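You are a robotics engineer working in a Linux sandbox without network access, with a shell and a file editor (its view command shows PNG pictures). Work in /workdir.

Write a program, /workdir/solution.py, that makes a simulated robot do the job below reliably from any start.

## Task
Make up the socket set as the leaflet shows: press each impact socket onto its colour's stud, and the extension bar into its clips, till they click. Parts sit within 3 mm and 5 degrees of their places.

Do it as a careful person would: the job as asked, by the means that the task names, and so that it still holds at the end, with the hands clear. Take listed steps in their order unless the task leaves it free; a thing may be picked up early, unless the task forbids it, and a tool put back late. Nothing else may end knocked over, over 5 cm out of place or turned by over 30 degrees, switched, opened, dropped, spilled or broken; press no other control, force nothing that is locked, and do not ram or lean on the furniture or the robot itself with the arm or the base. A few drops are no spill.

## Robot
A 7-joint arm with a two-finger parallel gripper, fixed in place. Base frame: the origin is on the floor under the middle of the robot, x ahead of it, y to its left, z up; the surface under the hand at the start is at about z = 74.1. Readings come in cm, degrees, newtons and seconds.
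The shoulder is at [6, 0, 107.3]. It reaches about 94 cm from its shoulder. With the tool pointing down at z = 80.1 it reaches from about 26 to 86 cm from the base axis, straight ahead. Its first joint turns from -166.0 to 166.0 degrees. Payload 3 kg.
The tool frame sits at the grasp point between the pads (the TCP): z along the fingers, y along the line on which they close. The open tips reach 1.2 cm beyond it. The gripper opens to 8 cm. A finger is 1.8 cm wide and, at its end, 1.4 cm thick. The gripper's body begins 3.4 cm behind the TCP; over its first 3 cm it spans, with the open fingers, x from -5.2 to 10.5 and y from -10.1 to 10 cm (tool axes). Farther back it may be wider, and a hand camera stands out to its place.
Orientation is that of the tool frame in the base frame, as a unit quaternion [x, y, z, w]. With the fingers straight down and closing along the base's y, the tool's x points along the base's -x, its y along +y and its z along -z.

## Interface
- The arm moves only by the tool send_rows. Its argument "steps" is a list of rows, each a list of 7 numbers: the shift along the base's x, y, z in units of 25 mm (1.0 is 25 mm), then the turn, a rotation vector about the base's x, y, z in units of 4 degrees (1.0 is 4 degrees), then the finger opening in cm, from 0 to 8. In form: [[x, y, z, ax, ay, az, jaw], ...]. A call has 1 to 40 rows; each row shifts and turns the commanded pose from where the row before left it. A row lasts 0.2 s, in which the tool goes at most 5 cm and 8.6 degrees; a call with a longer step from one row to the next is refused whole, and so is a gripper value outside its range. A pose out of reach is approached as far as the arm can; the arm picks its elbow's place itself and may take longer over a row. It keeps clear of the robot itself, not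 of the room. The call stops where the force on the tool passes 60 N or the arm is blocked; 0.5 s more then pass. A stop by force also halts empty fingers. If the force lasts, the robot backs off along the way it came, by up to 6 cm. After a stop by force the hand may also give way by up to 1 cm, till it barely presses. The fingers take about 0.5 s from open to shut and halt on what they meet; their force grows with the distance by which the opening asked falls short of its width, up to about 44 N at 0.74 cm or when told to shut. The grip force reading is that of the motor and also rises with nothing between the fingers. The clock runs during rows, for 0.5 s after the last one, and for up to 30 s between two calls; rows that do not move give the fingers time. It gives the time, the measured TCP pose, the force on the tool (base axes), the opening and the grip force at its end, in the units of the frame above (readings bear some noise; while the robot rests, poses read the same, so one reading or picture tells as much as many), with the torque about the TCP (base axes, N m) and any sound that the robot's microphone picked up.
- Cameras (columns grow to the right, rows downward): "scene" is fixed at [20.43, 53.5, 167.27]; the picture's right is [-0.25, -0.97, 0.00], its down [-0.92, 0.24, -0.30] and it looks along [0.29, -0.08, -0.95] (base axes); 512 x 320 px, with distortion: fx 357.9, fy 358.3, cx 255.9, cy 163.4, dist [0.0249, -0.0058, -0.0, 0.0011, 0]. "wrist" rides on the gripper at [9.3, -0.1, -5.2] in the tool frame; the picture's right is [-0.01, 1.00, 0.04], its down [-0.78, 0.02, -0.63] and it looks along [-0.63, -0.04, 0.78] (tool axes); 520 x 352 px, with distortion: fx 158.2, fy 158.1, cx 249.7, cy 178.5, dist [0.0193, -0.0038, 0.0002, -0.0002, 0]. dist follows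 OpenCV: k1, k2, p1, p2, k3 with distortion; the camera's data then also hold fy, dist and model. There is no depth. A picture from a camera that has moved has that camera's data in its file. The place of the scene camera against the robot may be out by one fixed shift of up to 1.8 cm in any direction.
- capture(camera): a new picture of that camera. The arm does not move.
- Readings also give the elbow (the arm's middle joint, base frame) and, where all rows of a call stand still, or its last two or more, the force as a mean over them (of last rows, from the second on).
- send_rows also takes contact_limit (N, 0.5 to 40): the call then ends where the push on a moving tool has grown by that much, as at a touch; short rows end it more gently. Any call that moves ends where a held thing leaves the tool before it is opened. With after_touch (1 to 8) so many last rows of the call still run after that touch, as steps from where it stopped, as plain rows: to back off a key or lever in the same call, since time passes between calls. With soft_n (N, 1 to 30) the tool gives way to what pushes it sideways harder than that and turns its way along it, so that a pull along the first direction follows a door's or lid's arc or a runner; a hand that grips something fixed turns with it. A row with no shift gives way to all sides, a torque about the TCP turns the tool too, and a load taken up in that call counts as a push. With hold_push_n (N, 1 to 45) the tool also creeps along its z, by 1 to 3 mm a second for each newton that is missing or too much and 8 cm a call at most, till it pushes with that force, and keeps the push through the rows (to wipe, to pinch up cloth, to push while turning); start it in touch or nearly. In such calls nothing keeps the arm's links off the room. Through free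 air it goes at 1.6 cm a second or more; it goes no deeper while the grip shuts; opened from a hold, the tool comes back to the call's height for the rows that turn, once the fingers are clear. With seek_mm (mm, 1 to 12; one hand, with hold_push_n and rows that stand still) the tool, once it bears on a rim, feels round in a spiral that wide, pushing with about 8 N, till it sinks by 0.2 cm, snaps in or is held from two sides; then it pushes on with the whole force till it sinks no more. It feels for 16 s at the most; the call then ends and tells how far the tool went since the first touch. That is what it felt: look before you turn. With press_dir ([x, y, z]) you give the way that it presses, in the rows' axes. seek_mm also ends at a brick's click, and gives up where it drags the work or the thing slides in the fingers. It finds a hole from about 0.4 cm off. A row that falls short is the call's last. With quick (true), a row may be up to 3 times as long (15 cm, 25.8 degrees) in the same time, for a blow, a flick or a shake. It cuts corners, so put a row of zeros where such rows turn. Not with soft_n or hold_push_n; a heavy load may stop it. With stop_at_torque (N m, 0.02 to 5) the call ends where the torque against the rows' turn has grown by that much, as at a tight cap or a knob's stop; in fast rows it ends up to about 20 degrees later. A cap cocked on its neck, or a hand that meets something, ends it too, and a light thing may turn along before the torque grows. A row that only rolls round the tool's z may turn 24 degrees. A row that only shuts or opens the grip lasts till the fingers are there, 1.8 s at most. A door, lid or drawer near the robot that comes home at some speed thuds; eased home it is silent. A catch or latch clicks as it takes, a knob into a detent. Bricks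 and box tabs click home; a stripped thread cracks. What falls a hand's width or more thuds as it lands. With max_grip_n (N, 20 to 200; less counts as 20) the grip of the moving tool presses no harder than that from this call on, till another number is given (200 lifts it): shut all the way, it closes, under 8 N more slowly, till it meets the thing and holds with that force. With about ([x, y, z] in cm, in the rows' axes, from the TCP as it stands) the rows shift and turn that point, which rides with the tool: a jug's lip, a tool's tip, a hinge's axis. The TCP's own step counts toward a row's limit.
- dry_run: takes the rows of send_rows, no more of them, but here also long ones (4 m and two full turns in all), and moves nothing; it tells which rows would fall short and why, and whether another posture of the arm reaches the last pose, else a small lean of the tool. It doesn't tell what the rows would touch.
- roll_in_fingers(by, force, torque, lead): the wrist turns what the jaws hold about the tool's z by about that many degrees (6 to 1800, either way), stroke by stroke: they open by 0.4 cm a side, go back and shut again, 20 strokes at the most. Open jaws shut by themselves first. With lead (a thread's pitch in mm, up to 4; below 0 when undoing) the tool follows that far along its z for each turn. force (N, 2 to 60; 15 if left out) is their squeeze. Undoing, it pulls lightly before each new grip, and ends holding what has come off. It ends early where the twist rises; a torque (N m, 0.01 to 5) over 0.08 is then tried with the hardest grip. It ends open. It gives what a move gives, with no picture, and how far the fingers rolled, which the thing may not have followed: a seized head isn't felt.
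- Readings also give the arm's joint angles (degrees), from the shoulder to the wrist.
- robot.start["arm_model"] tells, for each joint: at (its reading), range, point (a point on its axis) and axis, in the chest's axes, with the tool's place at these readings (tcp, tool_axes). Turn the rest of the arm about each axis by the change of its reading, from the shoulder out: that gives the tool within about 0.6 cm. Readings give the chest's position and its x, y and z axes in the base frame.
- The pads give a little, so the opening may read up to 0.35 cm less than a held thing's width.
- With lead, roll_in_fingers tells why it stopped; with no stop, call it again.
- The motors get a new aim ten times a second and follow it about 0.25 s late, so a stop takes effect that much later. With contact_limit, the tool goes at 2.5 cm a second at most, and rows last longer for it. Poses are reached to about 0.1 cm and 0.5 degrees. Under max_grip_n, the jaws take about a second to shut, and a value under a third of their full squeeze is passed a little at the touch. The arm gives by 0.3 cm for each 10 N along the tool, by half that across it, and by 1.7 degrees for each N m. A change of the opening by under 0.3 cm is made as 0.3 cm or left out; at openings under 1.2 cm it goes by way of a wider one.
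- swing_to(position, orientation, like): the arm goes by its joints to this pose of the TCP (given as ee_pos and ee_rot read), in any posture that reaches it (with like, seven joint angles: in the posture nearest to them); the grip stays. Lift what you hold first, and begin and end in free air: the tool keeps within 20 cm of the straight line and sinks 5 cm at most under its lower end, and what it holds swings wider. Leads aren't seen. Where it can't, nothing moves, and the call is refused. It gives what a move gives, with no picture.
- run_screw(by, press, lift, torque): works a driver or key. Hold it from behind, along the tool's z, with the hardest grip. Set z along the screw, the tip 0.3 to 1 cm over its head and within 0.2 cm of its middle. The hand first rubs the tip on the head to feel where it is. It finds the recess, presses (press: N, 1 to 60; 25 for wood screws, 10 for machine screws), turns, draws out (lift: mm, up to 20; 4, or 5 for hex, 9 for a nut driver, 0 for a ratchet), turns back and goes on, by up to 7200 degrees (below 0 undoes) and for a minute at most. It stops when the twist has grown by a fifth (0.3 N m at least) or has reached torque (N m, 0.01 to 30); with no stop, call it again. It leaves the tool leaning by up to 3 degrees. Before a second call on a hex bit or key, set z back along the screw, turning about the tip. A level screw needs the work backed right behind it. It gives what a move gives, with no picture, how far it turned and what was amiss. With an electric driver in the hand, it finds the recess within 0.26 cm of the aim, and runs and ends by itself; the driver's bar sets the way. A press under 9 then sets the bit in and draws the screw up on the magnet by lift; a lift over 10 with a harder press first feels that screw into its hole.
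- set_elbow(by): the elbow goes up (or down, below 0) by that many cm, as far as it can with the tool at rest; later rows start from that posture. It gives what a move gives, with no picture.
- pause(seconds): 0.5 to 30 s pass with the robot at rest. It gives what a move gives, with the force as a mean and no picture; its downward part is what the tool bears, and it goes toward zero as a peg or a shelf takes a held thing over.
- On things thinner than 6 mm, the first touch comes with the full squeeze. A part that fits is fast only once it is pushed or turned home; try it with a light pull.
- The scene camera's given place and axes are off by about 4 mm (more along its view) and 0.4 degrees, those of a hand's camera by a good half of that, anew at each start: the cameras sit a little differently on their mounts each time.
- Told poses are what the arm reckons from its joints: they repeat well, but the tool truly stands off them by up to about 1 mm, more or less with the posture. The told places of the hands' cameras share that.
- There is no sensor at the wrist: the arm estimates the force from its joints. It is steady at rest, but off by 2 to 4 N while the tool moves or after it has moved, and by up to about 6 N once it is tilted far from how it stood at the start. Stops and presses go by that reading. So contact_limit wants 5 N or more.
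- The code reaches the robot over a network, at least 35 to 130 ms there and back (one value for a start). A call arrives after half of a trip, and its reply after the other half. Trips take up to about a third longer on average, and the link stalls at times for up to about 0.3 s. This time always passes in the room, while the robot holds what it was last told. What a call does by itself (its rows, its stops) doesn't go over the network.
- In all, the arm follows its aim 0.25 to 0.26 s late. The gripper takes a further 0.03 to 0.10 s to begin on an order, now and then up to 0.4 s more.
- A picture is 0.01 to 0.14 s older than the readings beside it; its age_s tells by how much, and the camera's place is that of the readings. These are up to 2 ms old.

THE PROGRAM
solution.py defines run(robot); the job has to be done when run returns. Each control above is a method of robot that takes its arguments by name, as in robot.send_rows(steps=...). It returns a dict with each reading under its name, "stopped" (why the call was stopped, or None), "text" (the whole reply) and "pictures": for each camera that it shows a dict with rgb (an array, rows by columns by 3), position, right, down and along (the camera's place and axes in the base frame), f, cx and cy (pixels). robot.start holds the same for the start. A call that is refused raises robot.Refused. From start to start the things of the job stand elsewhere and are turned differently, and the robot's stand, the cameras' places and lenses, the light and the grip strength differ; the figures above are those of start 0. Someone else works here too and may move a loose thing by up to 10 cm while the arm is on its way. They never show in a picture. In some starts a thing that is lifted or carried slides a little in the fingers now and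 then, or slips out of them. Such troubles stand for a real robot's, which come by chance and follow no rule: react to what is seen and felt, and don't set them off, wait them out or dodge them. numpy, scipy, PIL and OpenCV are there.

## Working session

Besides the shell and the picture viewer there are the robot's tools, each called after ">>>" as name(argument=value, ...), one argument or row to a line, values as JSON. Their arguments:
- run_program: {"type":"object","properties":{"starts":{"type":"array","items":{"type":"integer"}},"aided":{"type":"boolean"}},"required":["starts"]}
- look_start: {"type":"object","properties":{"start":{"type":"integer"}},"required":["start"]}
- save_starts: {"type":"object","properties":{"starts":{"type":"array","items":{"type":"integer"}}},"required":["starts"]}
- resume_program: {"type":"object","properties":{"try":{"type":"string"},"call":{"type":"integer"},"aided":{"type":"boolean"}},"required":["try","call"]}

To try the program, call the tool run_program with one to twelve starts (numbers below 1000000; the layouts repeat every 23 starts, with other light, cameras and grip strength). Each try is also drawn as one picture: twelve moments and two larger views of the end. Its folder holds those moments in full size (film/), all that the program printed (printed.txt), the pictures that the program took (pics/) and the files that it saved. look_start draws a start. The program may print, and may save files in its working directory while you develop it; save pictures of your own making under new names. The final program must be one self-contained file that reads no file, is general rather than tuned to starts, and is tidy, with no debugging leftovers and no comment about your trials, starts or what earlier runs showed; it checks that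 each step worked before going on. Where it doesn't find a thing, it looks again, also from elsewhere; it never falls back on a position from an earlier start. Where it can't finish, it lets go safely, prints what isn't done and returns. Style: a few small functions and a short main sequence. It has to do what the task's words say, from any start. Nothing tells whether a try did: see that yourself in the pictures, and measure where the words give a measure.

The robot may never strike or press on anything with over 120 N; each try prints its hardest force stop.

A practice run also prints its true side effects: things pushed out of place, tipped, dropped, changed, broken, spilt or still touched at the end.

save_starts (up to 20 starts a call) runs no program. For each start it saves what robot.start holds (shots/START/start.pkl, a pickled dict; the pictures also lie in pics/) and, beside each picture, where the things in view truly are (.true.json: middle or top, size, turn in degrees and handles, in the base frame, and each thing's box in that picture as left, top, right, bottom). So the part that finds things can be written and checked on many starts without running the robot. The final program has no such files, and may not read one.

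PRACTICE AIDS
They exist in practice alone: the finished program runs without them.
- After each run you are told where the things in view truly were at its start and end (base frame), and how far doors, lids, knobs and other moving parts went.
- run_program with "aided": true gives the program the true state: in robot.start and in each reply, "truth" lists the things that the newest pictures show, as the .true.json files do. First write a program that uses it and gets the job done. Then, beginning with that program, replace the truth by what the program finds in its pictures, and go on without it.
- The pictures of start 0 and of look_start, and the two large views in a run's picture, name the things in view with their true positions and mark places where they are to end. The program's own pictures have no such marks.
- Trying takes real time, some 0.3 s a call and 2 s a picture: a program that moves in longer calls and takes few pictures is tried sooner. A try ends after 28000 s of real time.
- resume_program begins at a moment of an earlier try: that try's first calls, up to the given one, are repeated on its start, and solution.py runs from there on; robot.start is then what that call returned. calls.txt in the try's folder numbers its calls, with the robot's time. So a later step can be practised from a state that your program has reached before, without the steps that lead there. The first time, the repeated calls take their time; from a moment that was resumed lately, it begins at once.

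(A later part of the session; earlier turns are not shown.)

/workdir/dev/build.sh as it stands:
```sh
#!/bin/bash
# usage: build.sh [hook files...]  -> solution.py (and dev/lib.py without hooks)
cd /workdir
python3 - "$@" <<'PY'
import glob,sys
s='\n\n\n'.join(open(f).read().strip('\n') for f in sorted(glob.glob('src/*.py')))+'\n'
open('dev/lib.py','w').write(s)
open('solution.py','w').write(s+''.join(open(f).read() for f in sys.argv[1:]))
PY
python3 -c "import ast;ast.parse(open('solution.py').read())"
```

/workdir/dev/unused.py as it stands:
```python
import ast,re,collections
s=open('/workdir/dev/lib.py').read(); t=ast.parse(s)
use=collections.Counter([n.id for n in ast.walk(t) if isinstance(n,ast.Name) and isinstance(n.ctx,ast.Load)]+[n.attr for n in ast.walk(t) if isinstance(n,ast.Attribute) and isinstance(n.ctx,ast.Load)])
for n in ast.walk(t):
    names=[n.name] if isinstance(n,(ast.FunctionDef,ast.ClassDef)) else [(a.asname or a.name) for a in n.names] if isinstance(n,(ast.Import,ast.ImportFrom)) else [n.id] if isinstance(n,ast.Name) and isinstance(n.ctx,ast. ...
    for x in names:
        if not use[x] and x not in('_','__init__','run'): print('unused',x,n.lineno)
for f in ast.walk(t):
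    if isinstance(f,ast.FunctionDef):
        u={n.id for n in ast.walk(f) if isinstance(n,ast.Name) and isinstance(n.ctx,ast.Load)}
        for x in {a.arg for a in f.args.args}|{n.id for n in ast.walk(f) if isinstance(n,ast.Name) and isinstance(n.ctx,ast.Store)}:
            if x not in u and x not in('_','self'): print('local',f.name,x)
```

```bash
cd /workdir && cat src/90_main.py
```

```text
# ---------------------------------------------------------------- the job


def run(robot):
    job = Job(robot)
    try:
        map_bench(job)
        for part in job.bench.parts:
            fit(job, part)
            secure(job)
        print("All eight sockets and the extension bar have clicked home.")
    except (CannotFinish, robot.Refused) as trouble:
        parts = job.bench.parts if job.bench else make_parts(1)
        print(f"Stopped: {trouble}. Not fitted: {', '.join(part.name for part in parts if not part.clicked)}.")
    finally:
        with suppress(robot.Refused):
            withdraw(job)
```

```bash
cd /workdir && dev/build.sh && tail -20 solution.py && grep -n "truth\|open(\|pickle\|log(" solution.py | head; python3 dev/unused.py; cp solution.py dev/solution_clean_ctx8.py
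```

```text
        job.travel(arm.polar_pose(arm.bearing(arm.aim[:3, 3]), 42, job.bench.table + 25))


# ---------------------------------------------------------------- the job


def run(robot):
    job = Job(robot)
    try:
        map_bench(job)
        for part in job.bench.parts:
            fit(job, part)
            secure(job)
        print("All eight sockets and the extension bar have clicked home.")
    except (CannotFinish, robot.Refused) as trouble:
        parts = job.bench.parts if job.bench else make_parts(1)
        print(f"Stopped: {trouble}. Not fitted: {', '.join(part.name for part in parts if not part.clicked)}.")
    finally:
        with suppress(robot.Refused):
            withdraw(job)
354:    return np.log(colour + 0.03) @ unit(np.float32([[1, 0, -1], [-1, 2, -1]])).T
735:        lighter = np.log(sample(view.value, inner) / sample(view.value, outer))
835:            ink = np.log(view.read(view.value, apply(pose, wall)).reshape(8, -1).max(0))
```

>>> run_program(
  starts=[74,75,76,77,78,79,80,81,82,83,84,85],
)

```text
start 74: the program ran to its end; ended at 911 s after 664 calls; force stops 0; side effects: none; picture: runs/044_start74/film.png
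truly, at the start (base frame, cm): socket holder middle [54.0, 16.5, 75.6], turned -4.0 degrees; fifteen-millimetre impact socket middle [47.4, -3.3, 75.0], turned 20.0 degrees; seventeen-millimetre impact socket middle [81.3, 25.8, 75.0], turned 7.0 degrees; nineteen-millimetre impact socket middle [77.0, 0.4, 76.1], turned -175.0 degrees; twenty-one-millimetre impact socket middle [65.7, 44.9, 76.2], turned -65.0 degrees; twenty-two-millimetre impact socket middle [66.8, 51.9, 75.7], turned -93.0 degrees; twenty-four-millimetre impact socket middle [93.8, -11.3, 75.8], turned -1.0 degrees; twenty-seven-millimetre impact socket middle [79.6, 50.4, 76.3], turned -67.0 degrees; thirty-millimetre impact socket middle [61.8, -24.6, 75.8], turned -132.0 degrees; long extension bar middle [59.9, -4.4, 76.3], turned -100.0 degrees; socket set parts board middle [68.7, -6.0, 74.9], turned -100.0 degrees
truly, at the end (base frame, cm): socket holder middle [54.0, 16.5, 75.6], turned -4.0 degrees; fifteen-millimetre impact socket middle [44.7, 16.8, 77.2], turned -6.0 degrees; seventeen-millimetre impact socket middle [50.9, 16.3, 77.2], turned 175.0 degrees; nineteen-millimetre impact socket middle [57.1, 15.8, 77.2], turned -94.0 degrees; twenty-one-millimetre impact socket middle [63.3, 15.4, 77.2], turned -96.0 degrees; twenty-two-millimetre impact socket middle [45.2, 23.0, 77.2], turned -4.0 degrees; twenty-four-millimetre impact socket middle [51.4, 22.5, 77.3], turned 176.0 degrees; twenty-seven-millimetre impact socket middle [57.6, 22.1, 77.3], turned 175.0 degrees; thirty-millimetre impact socket middle [63.8, 21.6, 77.4], turned -94.0 degrees; long extension bar middle [53.6, 10.3, 76.9], turned -5.0 degrees; socket set parts board middle [68.7, -6.0, 74.9], turned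 -100.0 degrees; socket set parts board middle [69.0, 38.9, 74.1], turned -88.0 degrees
All eight sockets and the extension bar have clicked home.

start 75: the program ran to its end; ended at 1111 s after 843 calls; force stops 0; side effects: none; picture: runs/044_start75/film.png
truly, at the start (base frame, cm): socket holder middle [63.6, 10.3, 76.2], turned -87.0 degrees; fifteen-millimetre impact socket middle [38.1, 0.1, 75.7], turned 155.0 degrees; seventeen-millimetre impact socket middle [63.7, 36.3, 76.5], turned -134.0 degrees; nineteen-millimetre impact socket middle [79.5, -15.1, 75.8], turned -99.0 degrees; twenty-one-millimetre impact socket middle [68.2, 45.2, 76.8], turned 99.0 degrees; twenty-two-millimetre impact socket middle [72.8, 41.9, 77.1], turned -81.0 degrees; twenty-four-millimetre impact socket middle [44.9, 5.9, 76.4], turned -135.0 degrees; twenty-seven-millimetre impact socket middle [50.2, 21.0, 76.4], turned 139.0 degrees; thirty-millimetre impact socket middle [36.5, -10.1, 76.4], turned 9.0 degrees; long extension bar middle [54.2, -12.4, 76.3], turned -25.0 degrees; socket set parts board middle [61.8, -13.1, 75.6], turned -95.0 degrees
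truly, at the end (base frame, cm): socket holder middle [63.4, 10.3, 76.2], turned -87.0 degrees; fifteen-millimetre impact socket middle [62.6, 18.3, 77.6], turned 6.0 degrees; seventeen-millimetre impact socket middle [62.9, 12.9, 77.6], turned -175.0 degrees; nineteen-millimetre impact socket middle [63.2, 7.5, 77.6], turned -178.0 degrees; twenty-one-millimetre impact socket middle [63.5, 2.2, 77.6], turned -86.0 degrees; twenty-two-millimetre impact socket middle [68.0, 18.6, 77.6], turned -86.0 degrees; twenty-four-millimetre impact socket middle [68.3, 13.2, 77.7], turned -176.0 degrees; twenty-seven-millimetre impact socket middle [68.6, 7.8, 77.7], turned 93.0 degrees; thirty-millimetre impact socket middle [68.9, 2.5, 77.7], turned -86.0 degrees; long extension bar middle [58.1, 10.0, 77.3], turned -87.0 degrees; socket set parts board middle [61.8, -13.1, 75.6], turned -95.0 degrees; socket set parts board middle [61.2, 41.6, 74.9], turned -90.0 degrees; leaflet middle [88.4, 11.2, 87.8], turned -94.0 degrees
All eight sockets and the extension bar have clicked home.

start 76: the program ran to its end; ended at 939 s after 743 calls; force stops 0; side effects: none; picture: runs/044_start76/film.png
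truly, at the start (base frame, cm): socket holder middle [61.2, 9.5, 75.1], turned -73.0 degrees; fifteen-millimetre impact socket middle [65.2, -18.4, 75.4], turned 169.0 degrees; seventeen-millimetre impact socket middle [70.6, 27.7, 75.4], turned -131.0 degrees; nineteen-millimetre impact socket middle [64.8, -26.2, 74.7], turned 177.0 degrees; twenty-one-millimetre impact socket middle [60.5, 37.2, 75.7], turned -39.0 degrees; twenty-two-millimetre impact socket middle [77.5, -0.7, 75.2], turned 111.0 degrees; twenty-four-millimetre impact socket middle [89.0, -17.3, 75.3], turned 108.0 degrees; twenty-seven-millimetre impact socket middle [45.3, 34.5, 76.2], turned -145.0 degrees; thirty-millimetre impact socket middle [76.5, -18.5, 76.2], turned -128.0 degrees; long extension bar middle [56.2, -14.6, 75.2], turned -28.0 degrees; socket set parts board middle [64.0, -13.8, 74.5], turned -85.0 degrees
truly, at the end (base frame, cm): socket holder middle [61.2, 9.5, 75.1], turned -73.0 degrees; fifteen-millimetre impact socket middle [58.4, 17.4, 76.5], turned -162.0 degrees; seventeen-millimetre impact socket middle [60.1, 12.1, 76.5], turned 16.0 degrees; nineteen-millimetre impact socket middle [61.7, 6.8, 76.5], turned -163.0 degrees; twenty-one-millimetre impact socket middle [63.3, 1.5, 76.5], turned 17.0 degrees; twenty-two-millimetre impact socket middle [63.7, 19.0, 76.5], turned 108.0 degrees; twenty-four-millimetre impact socket middle [65.4, 13.7, 76.6], turned -162.0 degrees; twenty-seven-millimetre impact socket middle [67.0, 8.4, 76.7], turned -163.0 degrees; thirty-millimetre impact socket middle [68.6, 3.1, 76.6], turned -73.0 degrees; long extension bar middle [55.9, 7.9, 76.3], turned -73.0 degrees; socket set parts board middle [64.0, -13.8,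 74.5], turned -85.0 degrees; socket set parts board middle [60.2, 36.0, 73.8], turned -112.0 degrees
All eight sockets and the extension bar have clicked home.

start 77: the program ran to its end; ended at 873 s after 660 calls; force stops 0; side effects: none; picture: runs/044_start77/film.png
truly, at the start (base frame, cm): socket holder middle [62.8, -0.9, 75.0], turned -178.0 degrees; fifteen-millimetre impact socket middle [58.4, 12.8, 75.3], turned -23.0 degrees; seventeen-millimetre impact socket middle [82.2, 14.2, 74.5], turned -4.0 degrees; nineteen-millimetre impact socket middle [69.5, -13.7, 74.6], turned -61.0 degrees; twenty-one-millimetre impact socket middle [78.5, 28.0, 74.7], turned -160.0 degrees; twenty-two-millimetre impact socket middle [69.9, -21.5, 76.0], turned 123.0 degrees; twenty-four-millimetre impact socket middle [58.4, -14.4, 75.2], turned 145.0 degrees; twenty-seven-millimetre impact socket middle [78.6, -3.2, 75.2], turned -122.0 degrees; thirty-millimetre impact socket middle [47.3, 20.4, 76.1], turned 4.0 degrees; long extension bar middle [67.2, 19.1, 75.7], turned 95.0 degrees; pump crank middle [50.0, 47.1, 77.2], turned -84.0 degrees; socket set parts board middle [58.9, 18.3, 74.3], turned 95.0 degrees; shaft cap middle [58.9, 42.1, 74.8], turned -84.0 degrees; priming stopper middle [57.3, 47.6, 75.3], turned -84.0 degrees; knurled gland ring middle [55.6, 54.0, 74.8], turned -84.0 degrees; wing nut middle [63.8, 47.4, 75.1], turned -114.0 degrees
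truly, at the end (base frame, cm): socket holder middle [62.9, -0.9, 75.0], turned -178.0 degrees; fifteen-millimetre impact socket middle [71.5, -0.2, 76.5], turned -180.0 degrees; seventeen-millimetre impact socket middle [65.7, -0.4, 76.5], turned 92.0 degrees; nineteen-millimetre impact socket middle [60.0, -0.6, 76.6], turned -176.0 degrees; twenty-one-millimetre impact socket middle [54.2, -0.9, 76.5], turned -179.0 degrees; twenty-two-millimetre impact socket middle [71.7, -6.0, 76.5], turned -177.0 degrees; twenty-four-millimetre impact socket middle [65.9, -6.2, 76.6], turned -177.0 degrees; twenty-seven-millimetre impact socket middle [60.2, -6.4, 76.6], turned -88.0 degrees; thirty-millimetre impact socket middle [54.4, -6.6, 76.6], turned 2.0 degrees; long extension bar middle [62.7, 4.8, 76.2], turned -178.0 degrees; socket set parts board middle [58.9, 18.3, 74.3], turned 95.0 degrees
All eight sockets and the extension bar have clicked home.

start 78: the program ran to its end; ended at 927 s after 658 calls; force stops 0; side effects: none; picture: runs/044_start78/film.png
truly, at the start (base frame, cm): socket holder middle [68.0, -9.9, 76.0], turned -94.0 degrees; fifteen-millimetre impact socket middle [75.7, -28.9, 76.4], turned -160.0 degrees; seventeen-millimetre impact socket middle [54.6, 8.3, 76.4], turned 24.0 degrees; nineteen-millimetre impact socket middle [60.4, -39.7, 76.5], turned -74.0 degrees; twenty-one-millimetre impact socket middle [59.5, 15.0, 76.7], turned -179.0 degrees; twenty-two-millimetre impact socket middle [70.8, 26.9, 76.1], turned -146.0 degrees; twenty-four-millimetre impact socket middle [82.8, -35.7, 76.2], turned -155.0 degrees; twenty-seven-millimetre impact socket middle [65.1, 16.2, 77.1], turned -67.0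 degrees; thirty-millimetre impact socket middle [60.8, -47.9, 76.2], turned 1.0 degrees; long extension bar middle [54.8, -32.5, 76.7], turned -96.0 degrees
truly, at the end (base frame, cm): socket holder middle [68.0, -9.9, 76.0], turned -94.0 degrees; fifteen-millimetre impact socket middle [68.2, -1.0, 77.6], turned 177.0 degrees; seventeen-millimetre impact socket middle [67.8, -6.9, 77.6], turned -95.0 degrees; nineteen-millimetre impact socket middle [67.4, -12.8, 77.6], turned 175.0 degrees; twenty-one-millimetre impact socket middle [67.0, -18.7, 77.6], turned 175.0 degrees; twenty-two-millimetre impact socket middle [74.1, -1.4, 77.7], turned 175.0 degrees; twenty-four-millimetre impact socket middle [73.7, -7.3, 77.8], turned -94.0 degrees; twenty-seven-millimetre impact socket middle [73.3, -13.2, 77.7], turned -95.0 degrees; thirty-millimetre impact socket middle [72.9, -19.1, 77.7], turned -4.0 degrees; long extension bar middle [62.1, -9.5, 77.2], turned -94.0 degrees; socket set parts board middle [66.3, 14.4, 74.6], turned -98.0 degrees; socket set parts board middle [63.3, -33.3, 75.3], turned -96.0 degrees
All eight sockets and the extension bar have clicked home.

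start 79: the program ran to its end; ended at 1046 s after 794 calls; force stops 0; side effects: none; picture: runs/044_start79/film.png
truly, at the start (base frame, cm): socket holder middle [68.2, 11.2, 75.9], turned -93.0 degrees; fifteen-millimetre impact socket middle [77.6, -16.5, 76.2], turned 99.0 degrees; seventeen-millimetre impact socket middle [51.6, 11.4, 75.3], turned 14.0 degrees; nineteen-millimetre impact socket middle [50.7, 2.5, 75.5], turned -15.0 degrees; twenty-one-millimetre impact socket middle [78.1, 34.0, 76.5], turned 179.0 degrees; twenty-two-millimetre impact socket middle [44.5, 12.2, 76.0], turned 30.0 degrees; twenty-four-millimetre impact socket middle [91.6, -15.1, 76.1], turned 12.0 degrees; twenty-seven-millimetre impact socket middle [59.5, 47.4, 76.1], turned 120.0 degrees; thirty-millimetre impact socket middle [41.4, -6.7, 76.1], turned -17.0 degrees; long extension bar middle [59.8, -13.5, 76.6], turned -87.0 degrees; socket set parts board middle [68.4, -13.1, 75.2], turned -87.0 degrees
truly, at the end (base frame, cm): socket holder middle [67.9, 11.1, 75.9], turned -93.0 degrees; fifteen-millimetre impact socket middle [67.9, 20.1, 77.4], turned -93.0 degrees; seventeen-millimetre impact socket middle [67.7, 14.1, 77.4], turned 177.0 degrees; nineteen-millimetre impact socket middle [67.4, 8.2, 77.4], turned 86.0 degrees; twenty-one-millimetre impact socket middle [67.1, 2.2, 77.4], turned 178.0 degrees; twenty-two-millimetre impact socket middle [73.9, 19.8, 77.4], turned -3.0 degrees; twenty-four-millimetre impact socket middle [73.6, 13.9, 77.5], turned 87.0 degrees; twenty-seven-millimetre impact socket middle [73.3, 7.9, 77.5], turned 88.0 degrees; thirty-millimetre impact socket middle [73.0, 2.0, 77.5], turned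 -3.0 degrees; long extension bar middle [62.0, 11.4, 77.1], turned -93.0 degrees; socket set parts board middle [68.4, -13.1, 75.2], turned -87.0 degrees; socket set parts board middle [64.9, 34.8, 74.5], turned -86.0 degrees
All eight sockets and the extension bar have clicked home.

start 80: the program ran to its end; ended at 758 s after 539 calls; force stops 0; side effects: none; picture: runs/044_start80/film.png
truly, at the start (base frame, cm): socket holder middle [66.7, -10.0, 74.9], turned -99.0 degrees; fifteen-millimetre impact socket middle [54.6, -25.0, 75.2], turned -179.0 degrees; seventeen-millimetre impact socket middle [57.8, 12.8, 75.2], turned -31.0 degrees; nineteen-millimetre impact socket middle [51.6, -17.7, 74.5], turned -95.0 degrees; twenty-one-millimetre impact socket middle [55.0, 8.1, 75.5], turned -40.0 degrees; twenty-two-millimetre impact socket middle [71.2, 16.0, 75.9], turned -26.0 degrees; twenty-four-millimetre impact socket middle [48.3, -8.2, 75.1], turned -106.0 degrees; twenty-seven-millimetre impact socket middle [68.1, 20.4, 76.0], turned 149.0 degrees; thirty-millimetre impact socket middle [59.6, -44.0, 75.1], turned 30.0 degrees; long extension bar middle [48.5, -30.8, 75.6], turned -95.0 degrees; socket set parts board middle [56.6, -31.5, 74.3], turned -95.0 degrees; socket set parts board middle [65.7, 13.4, 73.6], turned -106.0 degrees
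truly, at the end (base frame, cm): socket holder middle [66.7, -10.0, 74.9], turned -99.0 degrees; fifteen-millimetre impact socket middle [67.6, -1.6, 76.4], turned 171.0 degrees; seventeen-millimetre impact socket middle [66.7, -7.2, 76.4], turned 169.0 degrees; nineteen-millimetre impact socket middle [65.8, -12.7, 76.4], turned 173.0 degrees; twenty-one-millimetre impact socket middle [65.0, -18.3, 76.3], turned -99.0 degrees; twenty-two-millimetre impact socket middle [73.2, -2.5, 76.4], turned -9.0 degrees; twenty-four-millimetre impact socket middle [72.3, -8.1, 76.6], turned -100.0 degrees; twenty-seven-millimetre impact socket middle [71.4, -13.6, 76.5], turned 170.0 degrees; thirty-millimetre impact socket middle [70.5, -19.2, 76.4], turned 80.0 degrees; long extension bar middle [61.1, -9.1, 76.1], turned -99.0 degrees; socket set parts board middle [56.6, -31.5, 74.3], turned -95.0 degrees; socket set parts board middle [65.7, 13.4, 73.6], turned -106.0 degrees
All eight sockets and the extension bar have clicked home.

start 81: the program ran to its end; ended at 1227 s after 956 calls; force stops 1, the hardest at 60 N; side effects: none; picture: runs/044_start81/film.png
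truly, at the start (base frame, cm): socket holder middle [35.9, 52.3, 76.4], turned 61.0 degrees; fifteen-millimetre impact socket middle [26.4, 78.9, 76.8], turned 44.0 degrees; seventeen-millimetre impact socket middle [44.9, 69.5, 75.9], turned 1.0 degrees; nineteen-millimetre impact socket middle [78.3, 49.3, 76.0], turned -114.0 degrees; twenty-one-millimetre impact socket middle [17.2, 75.1, 77.1], turned -32.0 degrees; twenty-two-millimetre impact socket middle [50.7, 37.2, 77.4], turned 60.0 degrees; twenty-four-millimetre impact socket middle [76.7, 35.8, 76.6], turned 29.0 degrees; twenty-seven-millimetre impact socket middle [56.7, 46.9, 77.6], turned -52.0 degrees; thirty-millimetre impact socket middle [27.7, 71.0, 77.6], turned -75.0 degrees; long extension bar middle [33.0, 80.7, 77.1], turned 128.0 degrees
truly, at the end (base frame, cm): socket holder middle [36.0, 52.3, 76.4], turned 61.0 degrees; fifteen-millimetre impact socket middle [31.9, 44.3, 78.0], turned -28.0 degrees; seventeen-millimetre impact socket middle [34.9, 49.5, 78.0], turned 151.0 degrees; nineteen-millimetre impact socket middle [37.8, 54.7, 78.0], turned -30.0 degrees; twenty-one-millimetre impact socket middle [40.7, 59.9, 78.0], turned -118.0 degrees; twenty-two-millimetre impact socket middle [26.7, 47.2, 78.0], turned 57.0 degrees; twenty-four-millimetre impact socket middle [29.7, 52.4, 78.1], turned 60.0 degrees; twenty-seven-millimetre impact socket middle [32.6, 57.6, 78.1], turned -29.0 degrees; thirty-millimetre impact socket middle [35.5, 62.9, 78.1], turned -30.0 degrees; long extension bar middle [41.2, 49.4, 77.7], turned 61.0 degrees; socket set parts board middle [55.9, 40.2, 75.0], turned 142.0 degrees
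All eight sockets and the extension bar have clicked home.

start 82: the program ran to its end; ended at 1370 s after 934 calls; force stops 0; side effects: none; picture: runs/044_start82/film.png
truly, at the start (base frame, cm): socket holder middle [38.0, -28.2, 75.4], turned -53.0 degrees; fifteen-millimetre impact socket middle [55.7, -50.2, 74.9], turned 43.0 degrees; seventeen-millimetre impact socket middle [66.8, -19.1, 75.7], turned 149.0 degrees; nineteen-millimetre impact socket middle [29.0, -81.3, 75.0], turned 25.0 degrees; twenty-one-millimetre impact socket middle [50.8, -52.8, 75.2], turned 46.0 degrees; twenty-two-millimetre impact socket middle [75.5, -37.4, 75.5], turned 133.0 degrees; twenty-four-millimetre impact socket middle [22.6, -32.7, 75.6], turned 180.0 degrees; twenty-seven-millimetre impact socket middle [76.6, -20.0, 75.6], turned -106.0 degrees; thirty-millimetre impact socket middle [24.4, -62.2, 76.1], turned -168.0 degrees; long extension bar middle [27.4, -51.4, 75.5], turned -73.0 degrees; socket set parts board middle [32.7, -57.5, 74.8], turned -135.0 degrees
truly, at the end (base frame, cm): socket holder middle [38.0, -28.2, 75.4], turned -53.0 degrees; fifteen-millimetre impact socket middle [32.9, -21.9, 76.8], turned -147.0 degrees; seventeen-millimetre impact socket middle [36.1, -26.2, 76.8], turned 127.0 degrees; nineteen-millimetre impact socket middle [39.4, -30.6, 76.9], turned 126.0 degrees; twenty-one-millimetre impact socket middle [42.6, -34.9, 76.8], turned -54.0 degrees; twenty-two-millimetre impact socket middle [37.2, -18.7, 76.9], turned -142.0 degrees; twenty-four-millimetre impact socket middle [40.5, -23.0, 77.0], turned -143.0 degrees; twenty-seven-millimetre impact socket middle [43.7, -27.4, 77.0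], turned -143.0 degrees; thirty-millimetre impact socket middle [46.9, -31.7, 77.0], turned -54.0 degrees; long extension bar middle [33.7, -31.4, 76.5], turned -53.0 degrees; socket set parts board middle [32.7, -57.4, 74.8], turned -135.0 degrees; socket set parts board middle [61.1, -23.7, 74.1], turned -161.0 degrees
All eight sockets and the extension bar have clicked home.

start 83: the program ran to its end; ended at 1037 s after 794 calls; force stops 0; side effects: none; picture: runs/044_start83/film.png
truly, at the start (base frame, cm): socket holder middle [56.0, 46.3, 75.7], turned -42.0 degrees; fifteen-millimetre impact socket middle [55.7, 64.0, 75.2], turned 5.0 degrees; seventeen-millimetre impact socket middle [44.9, 39.3, 75.2], turned -153.0 degrees; nineteen-millimetre impact socket middle [64.0, 13.9, 76.2], turned 140.0 degrees; twenty-one-millimetre impact socket middle [28.1, 56.3, 76.4], turned 73.0 degrees; twenty-two-millimetre impact socket middle [68.0, 15.1, 76.7], turned 22.0 degrees; twenty-four-millimetre impact socket middle [64.1, 56.3, 75.9], turned -134.0 degrees; twenty-seven-millimetre impact socket middle [60.0, 22.8, 76.8], turned -97.0 degrees; thirty-millimetre impact socket middle [32.4, 68.4, 76.8], turned 85.0 degrees; long extension bar middle [39.9, 65.3, 75.8], turned 51.0 degrees; socket set parts board middle [35.2, 62.8, 75.1], turned 127.0 degrees
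truly, at the end (base frame, cm): socket holder middle [55.8, 45.9, 75.7], turned -42.0 degrees; fifteen-millimetre impact socket middle [49.0, 51.5, 77.2], turned -42.0 degrees; seventeen-millimetre impact socket middle [53.3, 47.6, 77.3], turned -41.0 degrees; nineteen-millimetre impact socket middle [57.7, 43.7, 77.3], turned -41.0 degrees; twenty-one-millimetre impact socket middle [62.1, 39.8, 77.2], turned -133.0 degrees; twenty-two-millimetre impact socket middle [52.9, 55.9, 77.2], turned 47.0 degrees; twenty-four-millimetre impact socket middle [57.2, 52.0, 77.3], turned -130.0 degrees; twenty-seven-millimetre impact socket middle [61.6, 48.1, 77.3], turned -42.0 degrees; thirty-millimetre impact socket middle [66.0, 44.2, 77.3], turned 49.0 degrees; long extension bar middle [51.9, 41.6, 76.9], turned -42.0 degrees; socket set parts board middle [67.1, 24.3, 74.4], turned 138.0 degrees; socket set parts board middle [35.2, 62.8, 75.1], turned 127.0 degrees
All eight sockets and the extension bar have clicked home.

start 84: the program ran to its end; ended at 1319 s after 1035 calls; force stops 1, the hardest at 70 N; side effects: none; picture: runs/044_start84/film.png
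truly, at the start (base frame, cm): socket holder middle [65.7, 8.8, 75.7], turned -90.0 degrees; fifteen-millimetre impact socket middle [74.6, -27.9, 75.2], turned -85.0 degrees; seventeen-millimetre impact socket middle [80.1, 2.5, 75.2], turned -38.0 degrees; nineteen-millimetre impact socket middle [54.4, -3.5, 75.3], turned 50.0 degrees; twenty-one-millimetre impact socket middle [74.6, 28.5, 75.5], turned -99.0 degrees; twenty-two-millimetre impact socket middle [62.4, -12.9, 76.6], turned 7.0 degrees; twenty-four-millimetre impact socket middle [49.7, 8.6, 75.9], turned -49.0 degrees; twenty-seven-millimetre impact socket middle [75.7, -12.7, 76.7], turned 134.0 degrees; thirty-millimetre impact socket middle [54.2, 38.3, 76.7], turned 60.0 degrees; long extension bar middle [63.2, 34.0, 75.8], turned -28.0 degrees; pump crank middle [55.7, 54.9, 78.2], turned -84.0 degrees; socket set parts board middle [55.6, 34.5, 75.1], turned 89.0 degrees
truly, at the end (base frame, cm): socket holder middle [65.5, 8.8, 75.7], turned -90.0 degrees; fifteen-millimetre impact socket middle [65.2, 16.9, 77.1], turned -177.0 degrees; seventeen-millimetre impact socket middle [65.1, 11.5, 77.1], turned 87.0 degrees; nineteen-millimetre impact socket middle [65.1, 6.1, 77.2], turned -2.0 degrees; twenty-one-millimetre impact socket middle [65.1, 0.7, 77.1], turned -3.0 degrees; twenty-two-millimetre impact socket middle [70.6, 16.8, 77.1], turned 2.0 degrees; twenty-four-millimetre impact socket middle [70.5, 11.5, 77.2], turned 90.0 degrees; twenty-seven-millimetre impact socket middle [70.5, 6.1, 77.2], turned -179.0 degrees; thirty-millimetre impact socket middle [70.5, 0.7, 77.2], turned 2.0 degrees; long extension bar middle [60.1, 8.8, 76.8], turned -91.0 degrees; socket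 set parts board middle [55.6, 34.5, 75.1], turned 89.0 degrees; socket set parts board middle [69.7, -16.4, 74.5], turned 96.0 degrees
All eight sockets and the extension bar have clicked home.

start 85: the program ran to its end; ended at 1837 s after 1310 calls; force stops 1, the hardest at 60 N; side effects: none; picture: runs/044_start85/film.png
truly, at the start (base frame, cm): socket holder middle [56.6, 52.6, 76.5], turned -43.0 degrees; fifteen-millimetre impact socket middle [41.4, 47.0, 76.0], turned -15.0 degrees; seventeen-millimetre impact socket middle [34.0, 62.5, 76.9], turned -56.0 degrees; nineteen-millimetre impact socket middle [52.6, 32.9, 76.1], turned -2.0 degrees; twenty-one-millimetre impact socket middle [37.9, 66.2, 77.2], turned 117.0 degrees; twenty-two-millimetre impact socket middle [35.4, 80.7, 76.6], turned 33.0 degrees; twenty-four-millimetre impact socket middle [39.0, 62.5, 77.7], turned 150.0 degrees; twenty-seven-millimetre impact socket middle [60.8, 30.8, 77.7], turned 101.0 degrees; thirty-millimetre impact socket middle [83.6, 19.2, 76.8], turned -33.0 degrees; long extension bar middle [32.0, 59.6, 77.2], turned -43.0 degrees; pump crank middle [14.5, 72.8, 78.8], turned -21.0 degrees; priming stopper middle [17.4, 79.6, 76.9], turned -21.0 degrees; socket set parts board middle [37.8, 65.7, 75.9], turned -43.0 degrees; shaft cap middle [23.2, 78.5, 76.4], turned -21.0 degrees; knurled gland ring middle [10.8, 81.0, 76.4], turned -21.0 degrees
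truly, at the end (base frame, cm): socket holder middle [56.7, 52.7, 76.5], turned -43.0 degrees; fifteen-millimetre impact socket middle [50.0, 58.5, 78.1], turned -43.0 degrees; seventeen-millimetre impact socket middle [54.2, 54.4, 78.2], turned 47.0 degrees; nineteen-millimetre impact socket middle [58.5, 50.4, 78.1], turned -44.0 degrees; twenty-one-millimetre impact socket middle [62.8, 46.4, 78.1], turned -133.0 degrees; twenty-two-millimetre impact socket middle [54.0, 62.8, 78.1], turned 46.0 degrees; twenty-four-millimetre impact socket middle [58.3, 58.7, 78.2], turned 136.0 degrees; twenty-seven-millimetre impact socket middle [62.6, 54.7, 78.2], turned 137.0 degrees; thirty-millimetre impact socket middle [66.9, 50.6, 78.4], turned 47.0 degrees; long extension bar middle [52.6, 48.4, 77.8], turned -43.0 degrees; socket set parts board middle [69.2, 29.6, 75.2], turned -53.0 degrees; socket set parts board middle [37.8, 65.7, 75.9], turned -43.0 degrees
All eight sockets and the extension bar have clicked home.
```

```bash
cd /workdir; ls runs/044_start84 runs/044_start84/film; ls runs/044_start84/pics | head -5; ls runs/044_start84/pics | wc -l; head -5 runs/044_start84/calls.txt; cat dev/fin.py
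```

```text
runs/044_start84:
calls.txt
film
film.png
pics
printed.txt
solution.py

runs/044_start84/film:
00_0s.png
01_31s.png
02_88s.png
03_144s.png
04_202s.png
05_310s.png
06_435s.png
07_675s.png
08_792s.png
09_929s.png
10_1145s.png
11_1319s.png
000_scene.json
000_scene.png
000_wrist.json
000_wrist.png
001_scene.json
194
1 0.1 s capture
2 2.7 s swing_to
3 2.9 s capture
4 4.8 s swing_to
5 4.9 s capture
from ds import *
R=[]
for d in sorted(sum([glob.glob('/workdir/runs/'+a) for a in sys.argv[1:]],[])):
    D=pickle.load(open(d+'/data.pkl','rb')); T=D.get('final')
    if not T or 'FITTED extension' not in open(d+'/log.txt').read() or 'socket holder' not in T: continue
    H,S=hpose(T['socket holder']); S=D['scale']
    for p in make_parts(S):
        if p.name not in T: continue
        t=T[p.name]; e=apply(inv(H),np.array(t['centre']))-p.seat[:3,3]
        R.append((d[-11:],p.name[:2],*e,wrap(t['yaw']-T['socket holder']['yaw'],90),t['tilt']))
for bar in (0,1):
    A=np.array([r[2:] for r in R if (r[1]=='ex')==bar]); m=np.median(A,0); print(len(A),m,A.std(0),abs(A-m).max(0))
    for r in R:
        if (r[1]=='ex')==bar and (norm(np.array(r[2:5])-m[:3])>0.19 or abs(r[5])>3 or (r[6]>1 and not bar)): print(r[:2],np.array(r[2:]))
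print([r[6] for r in R if r[1]=='ex']); print(T['extension bar'])
```

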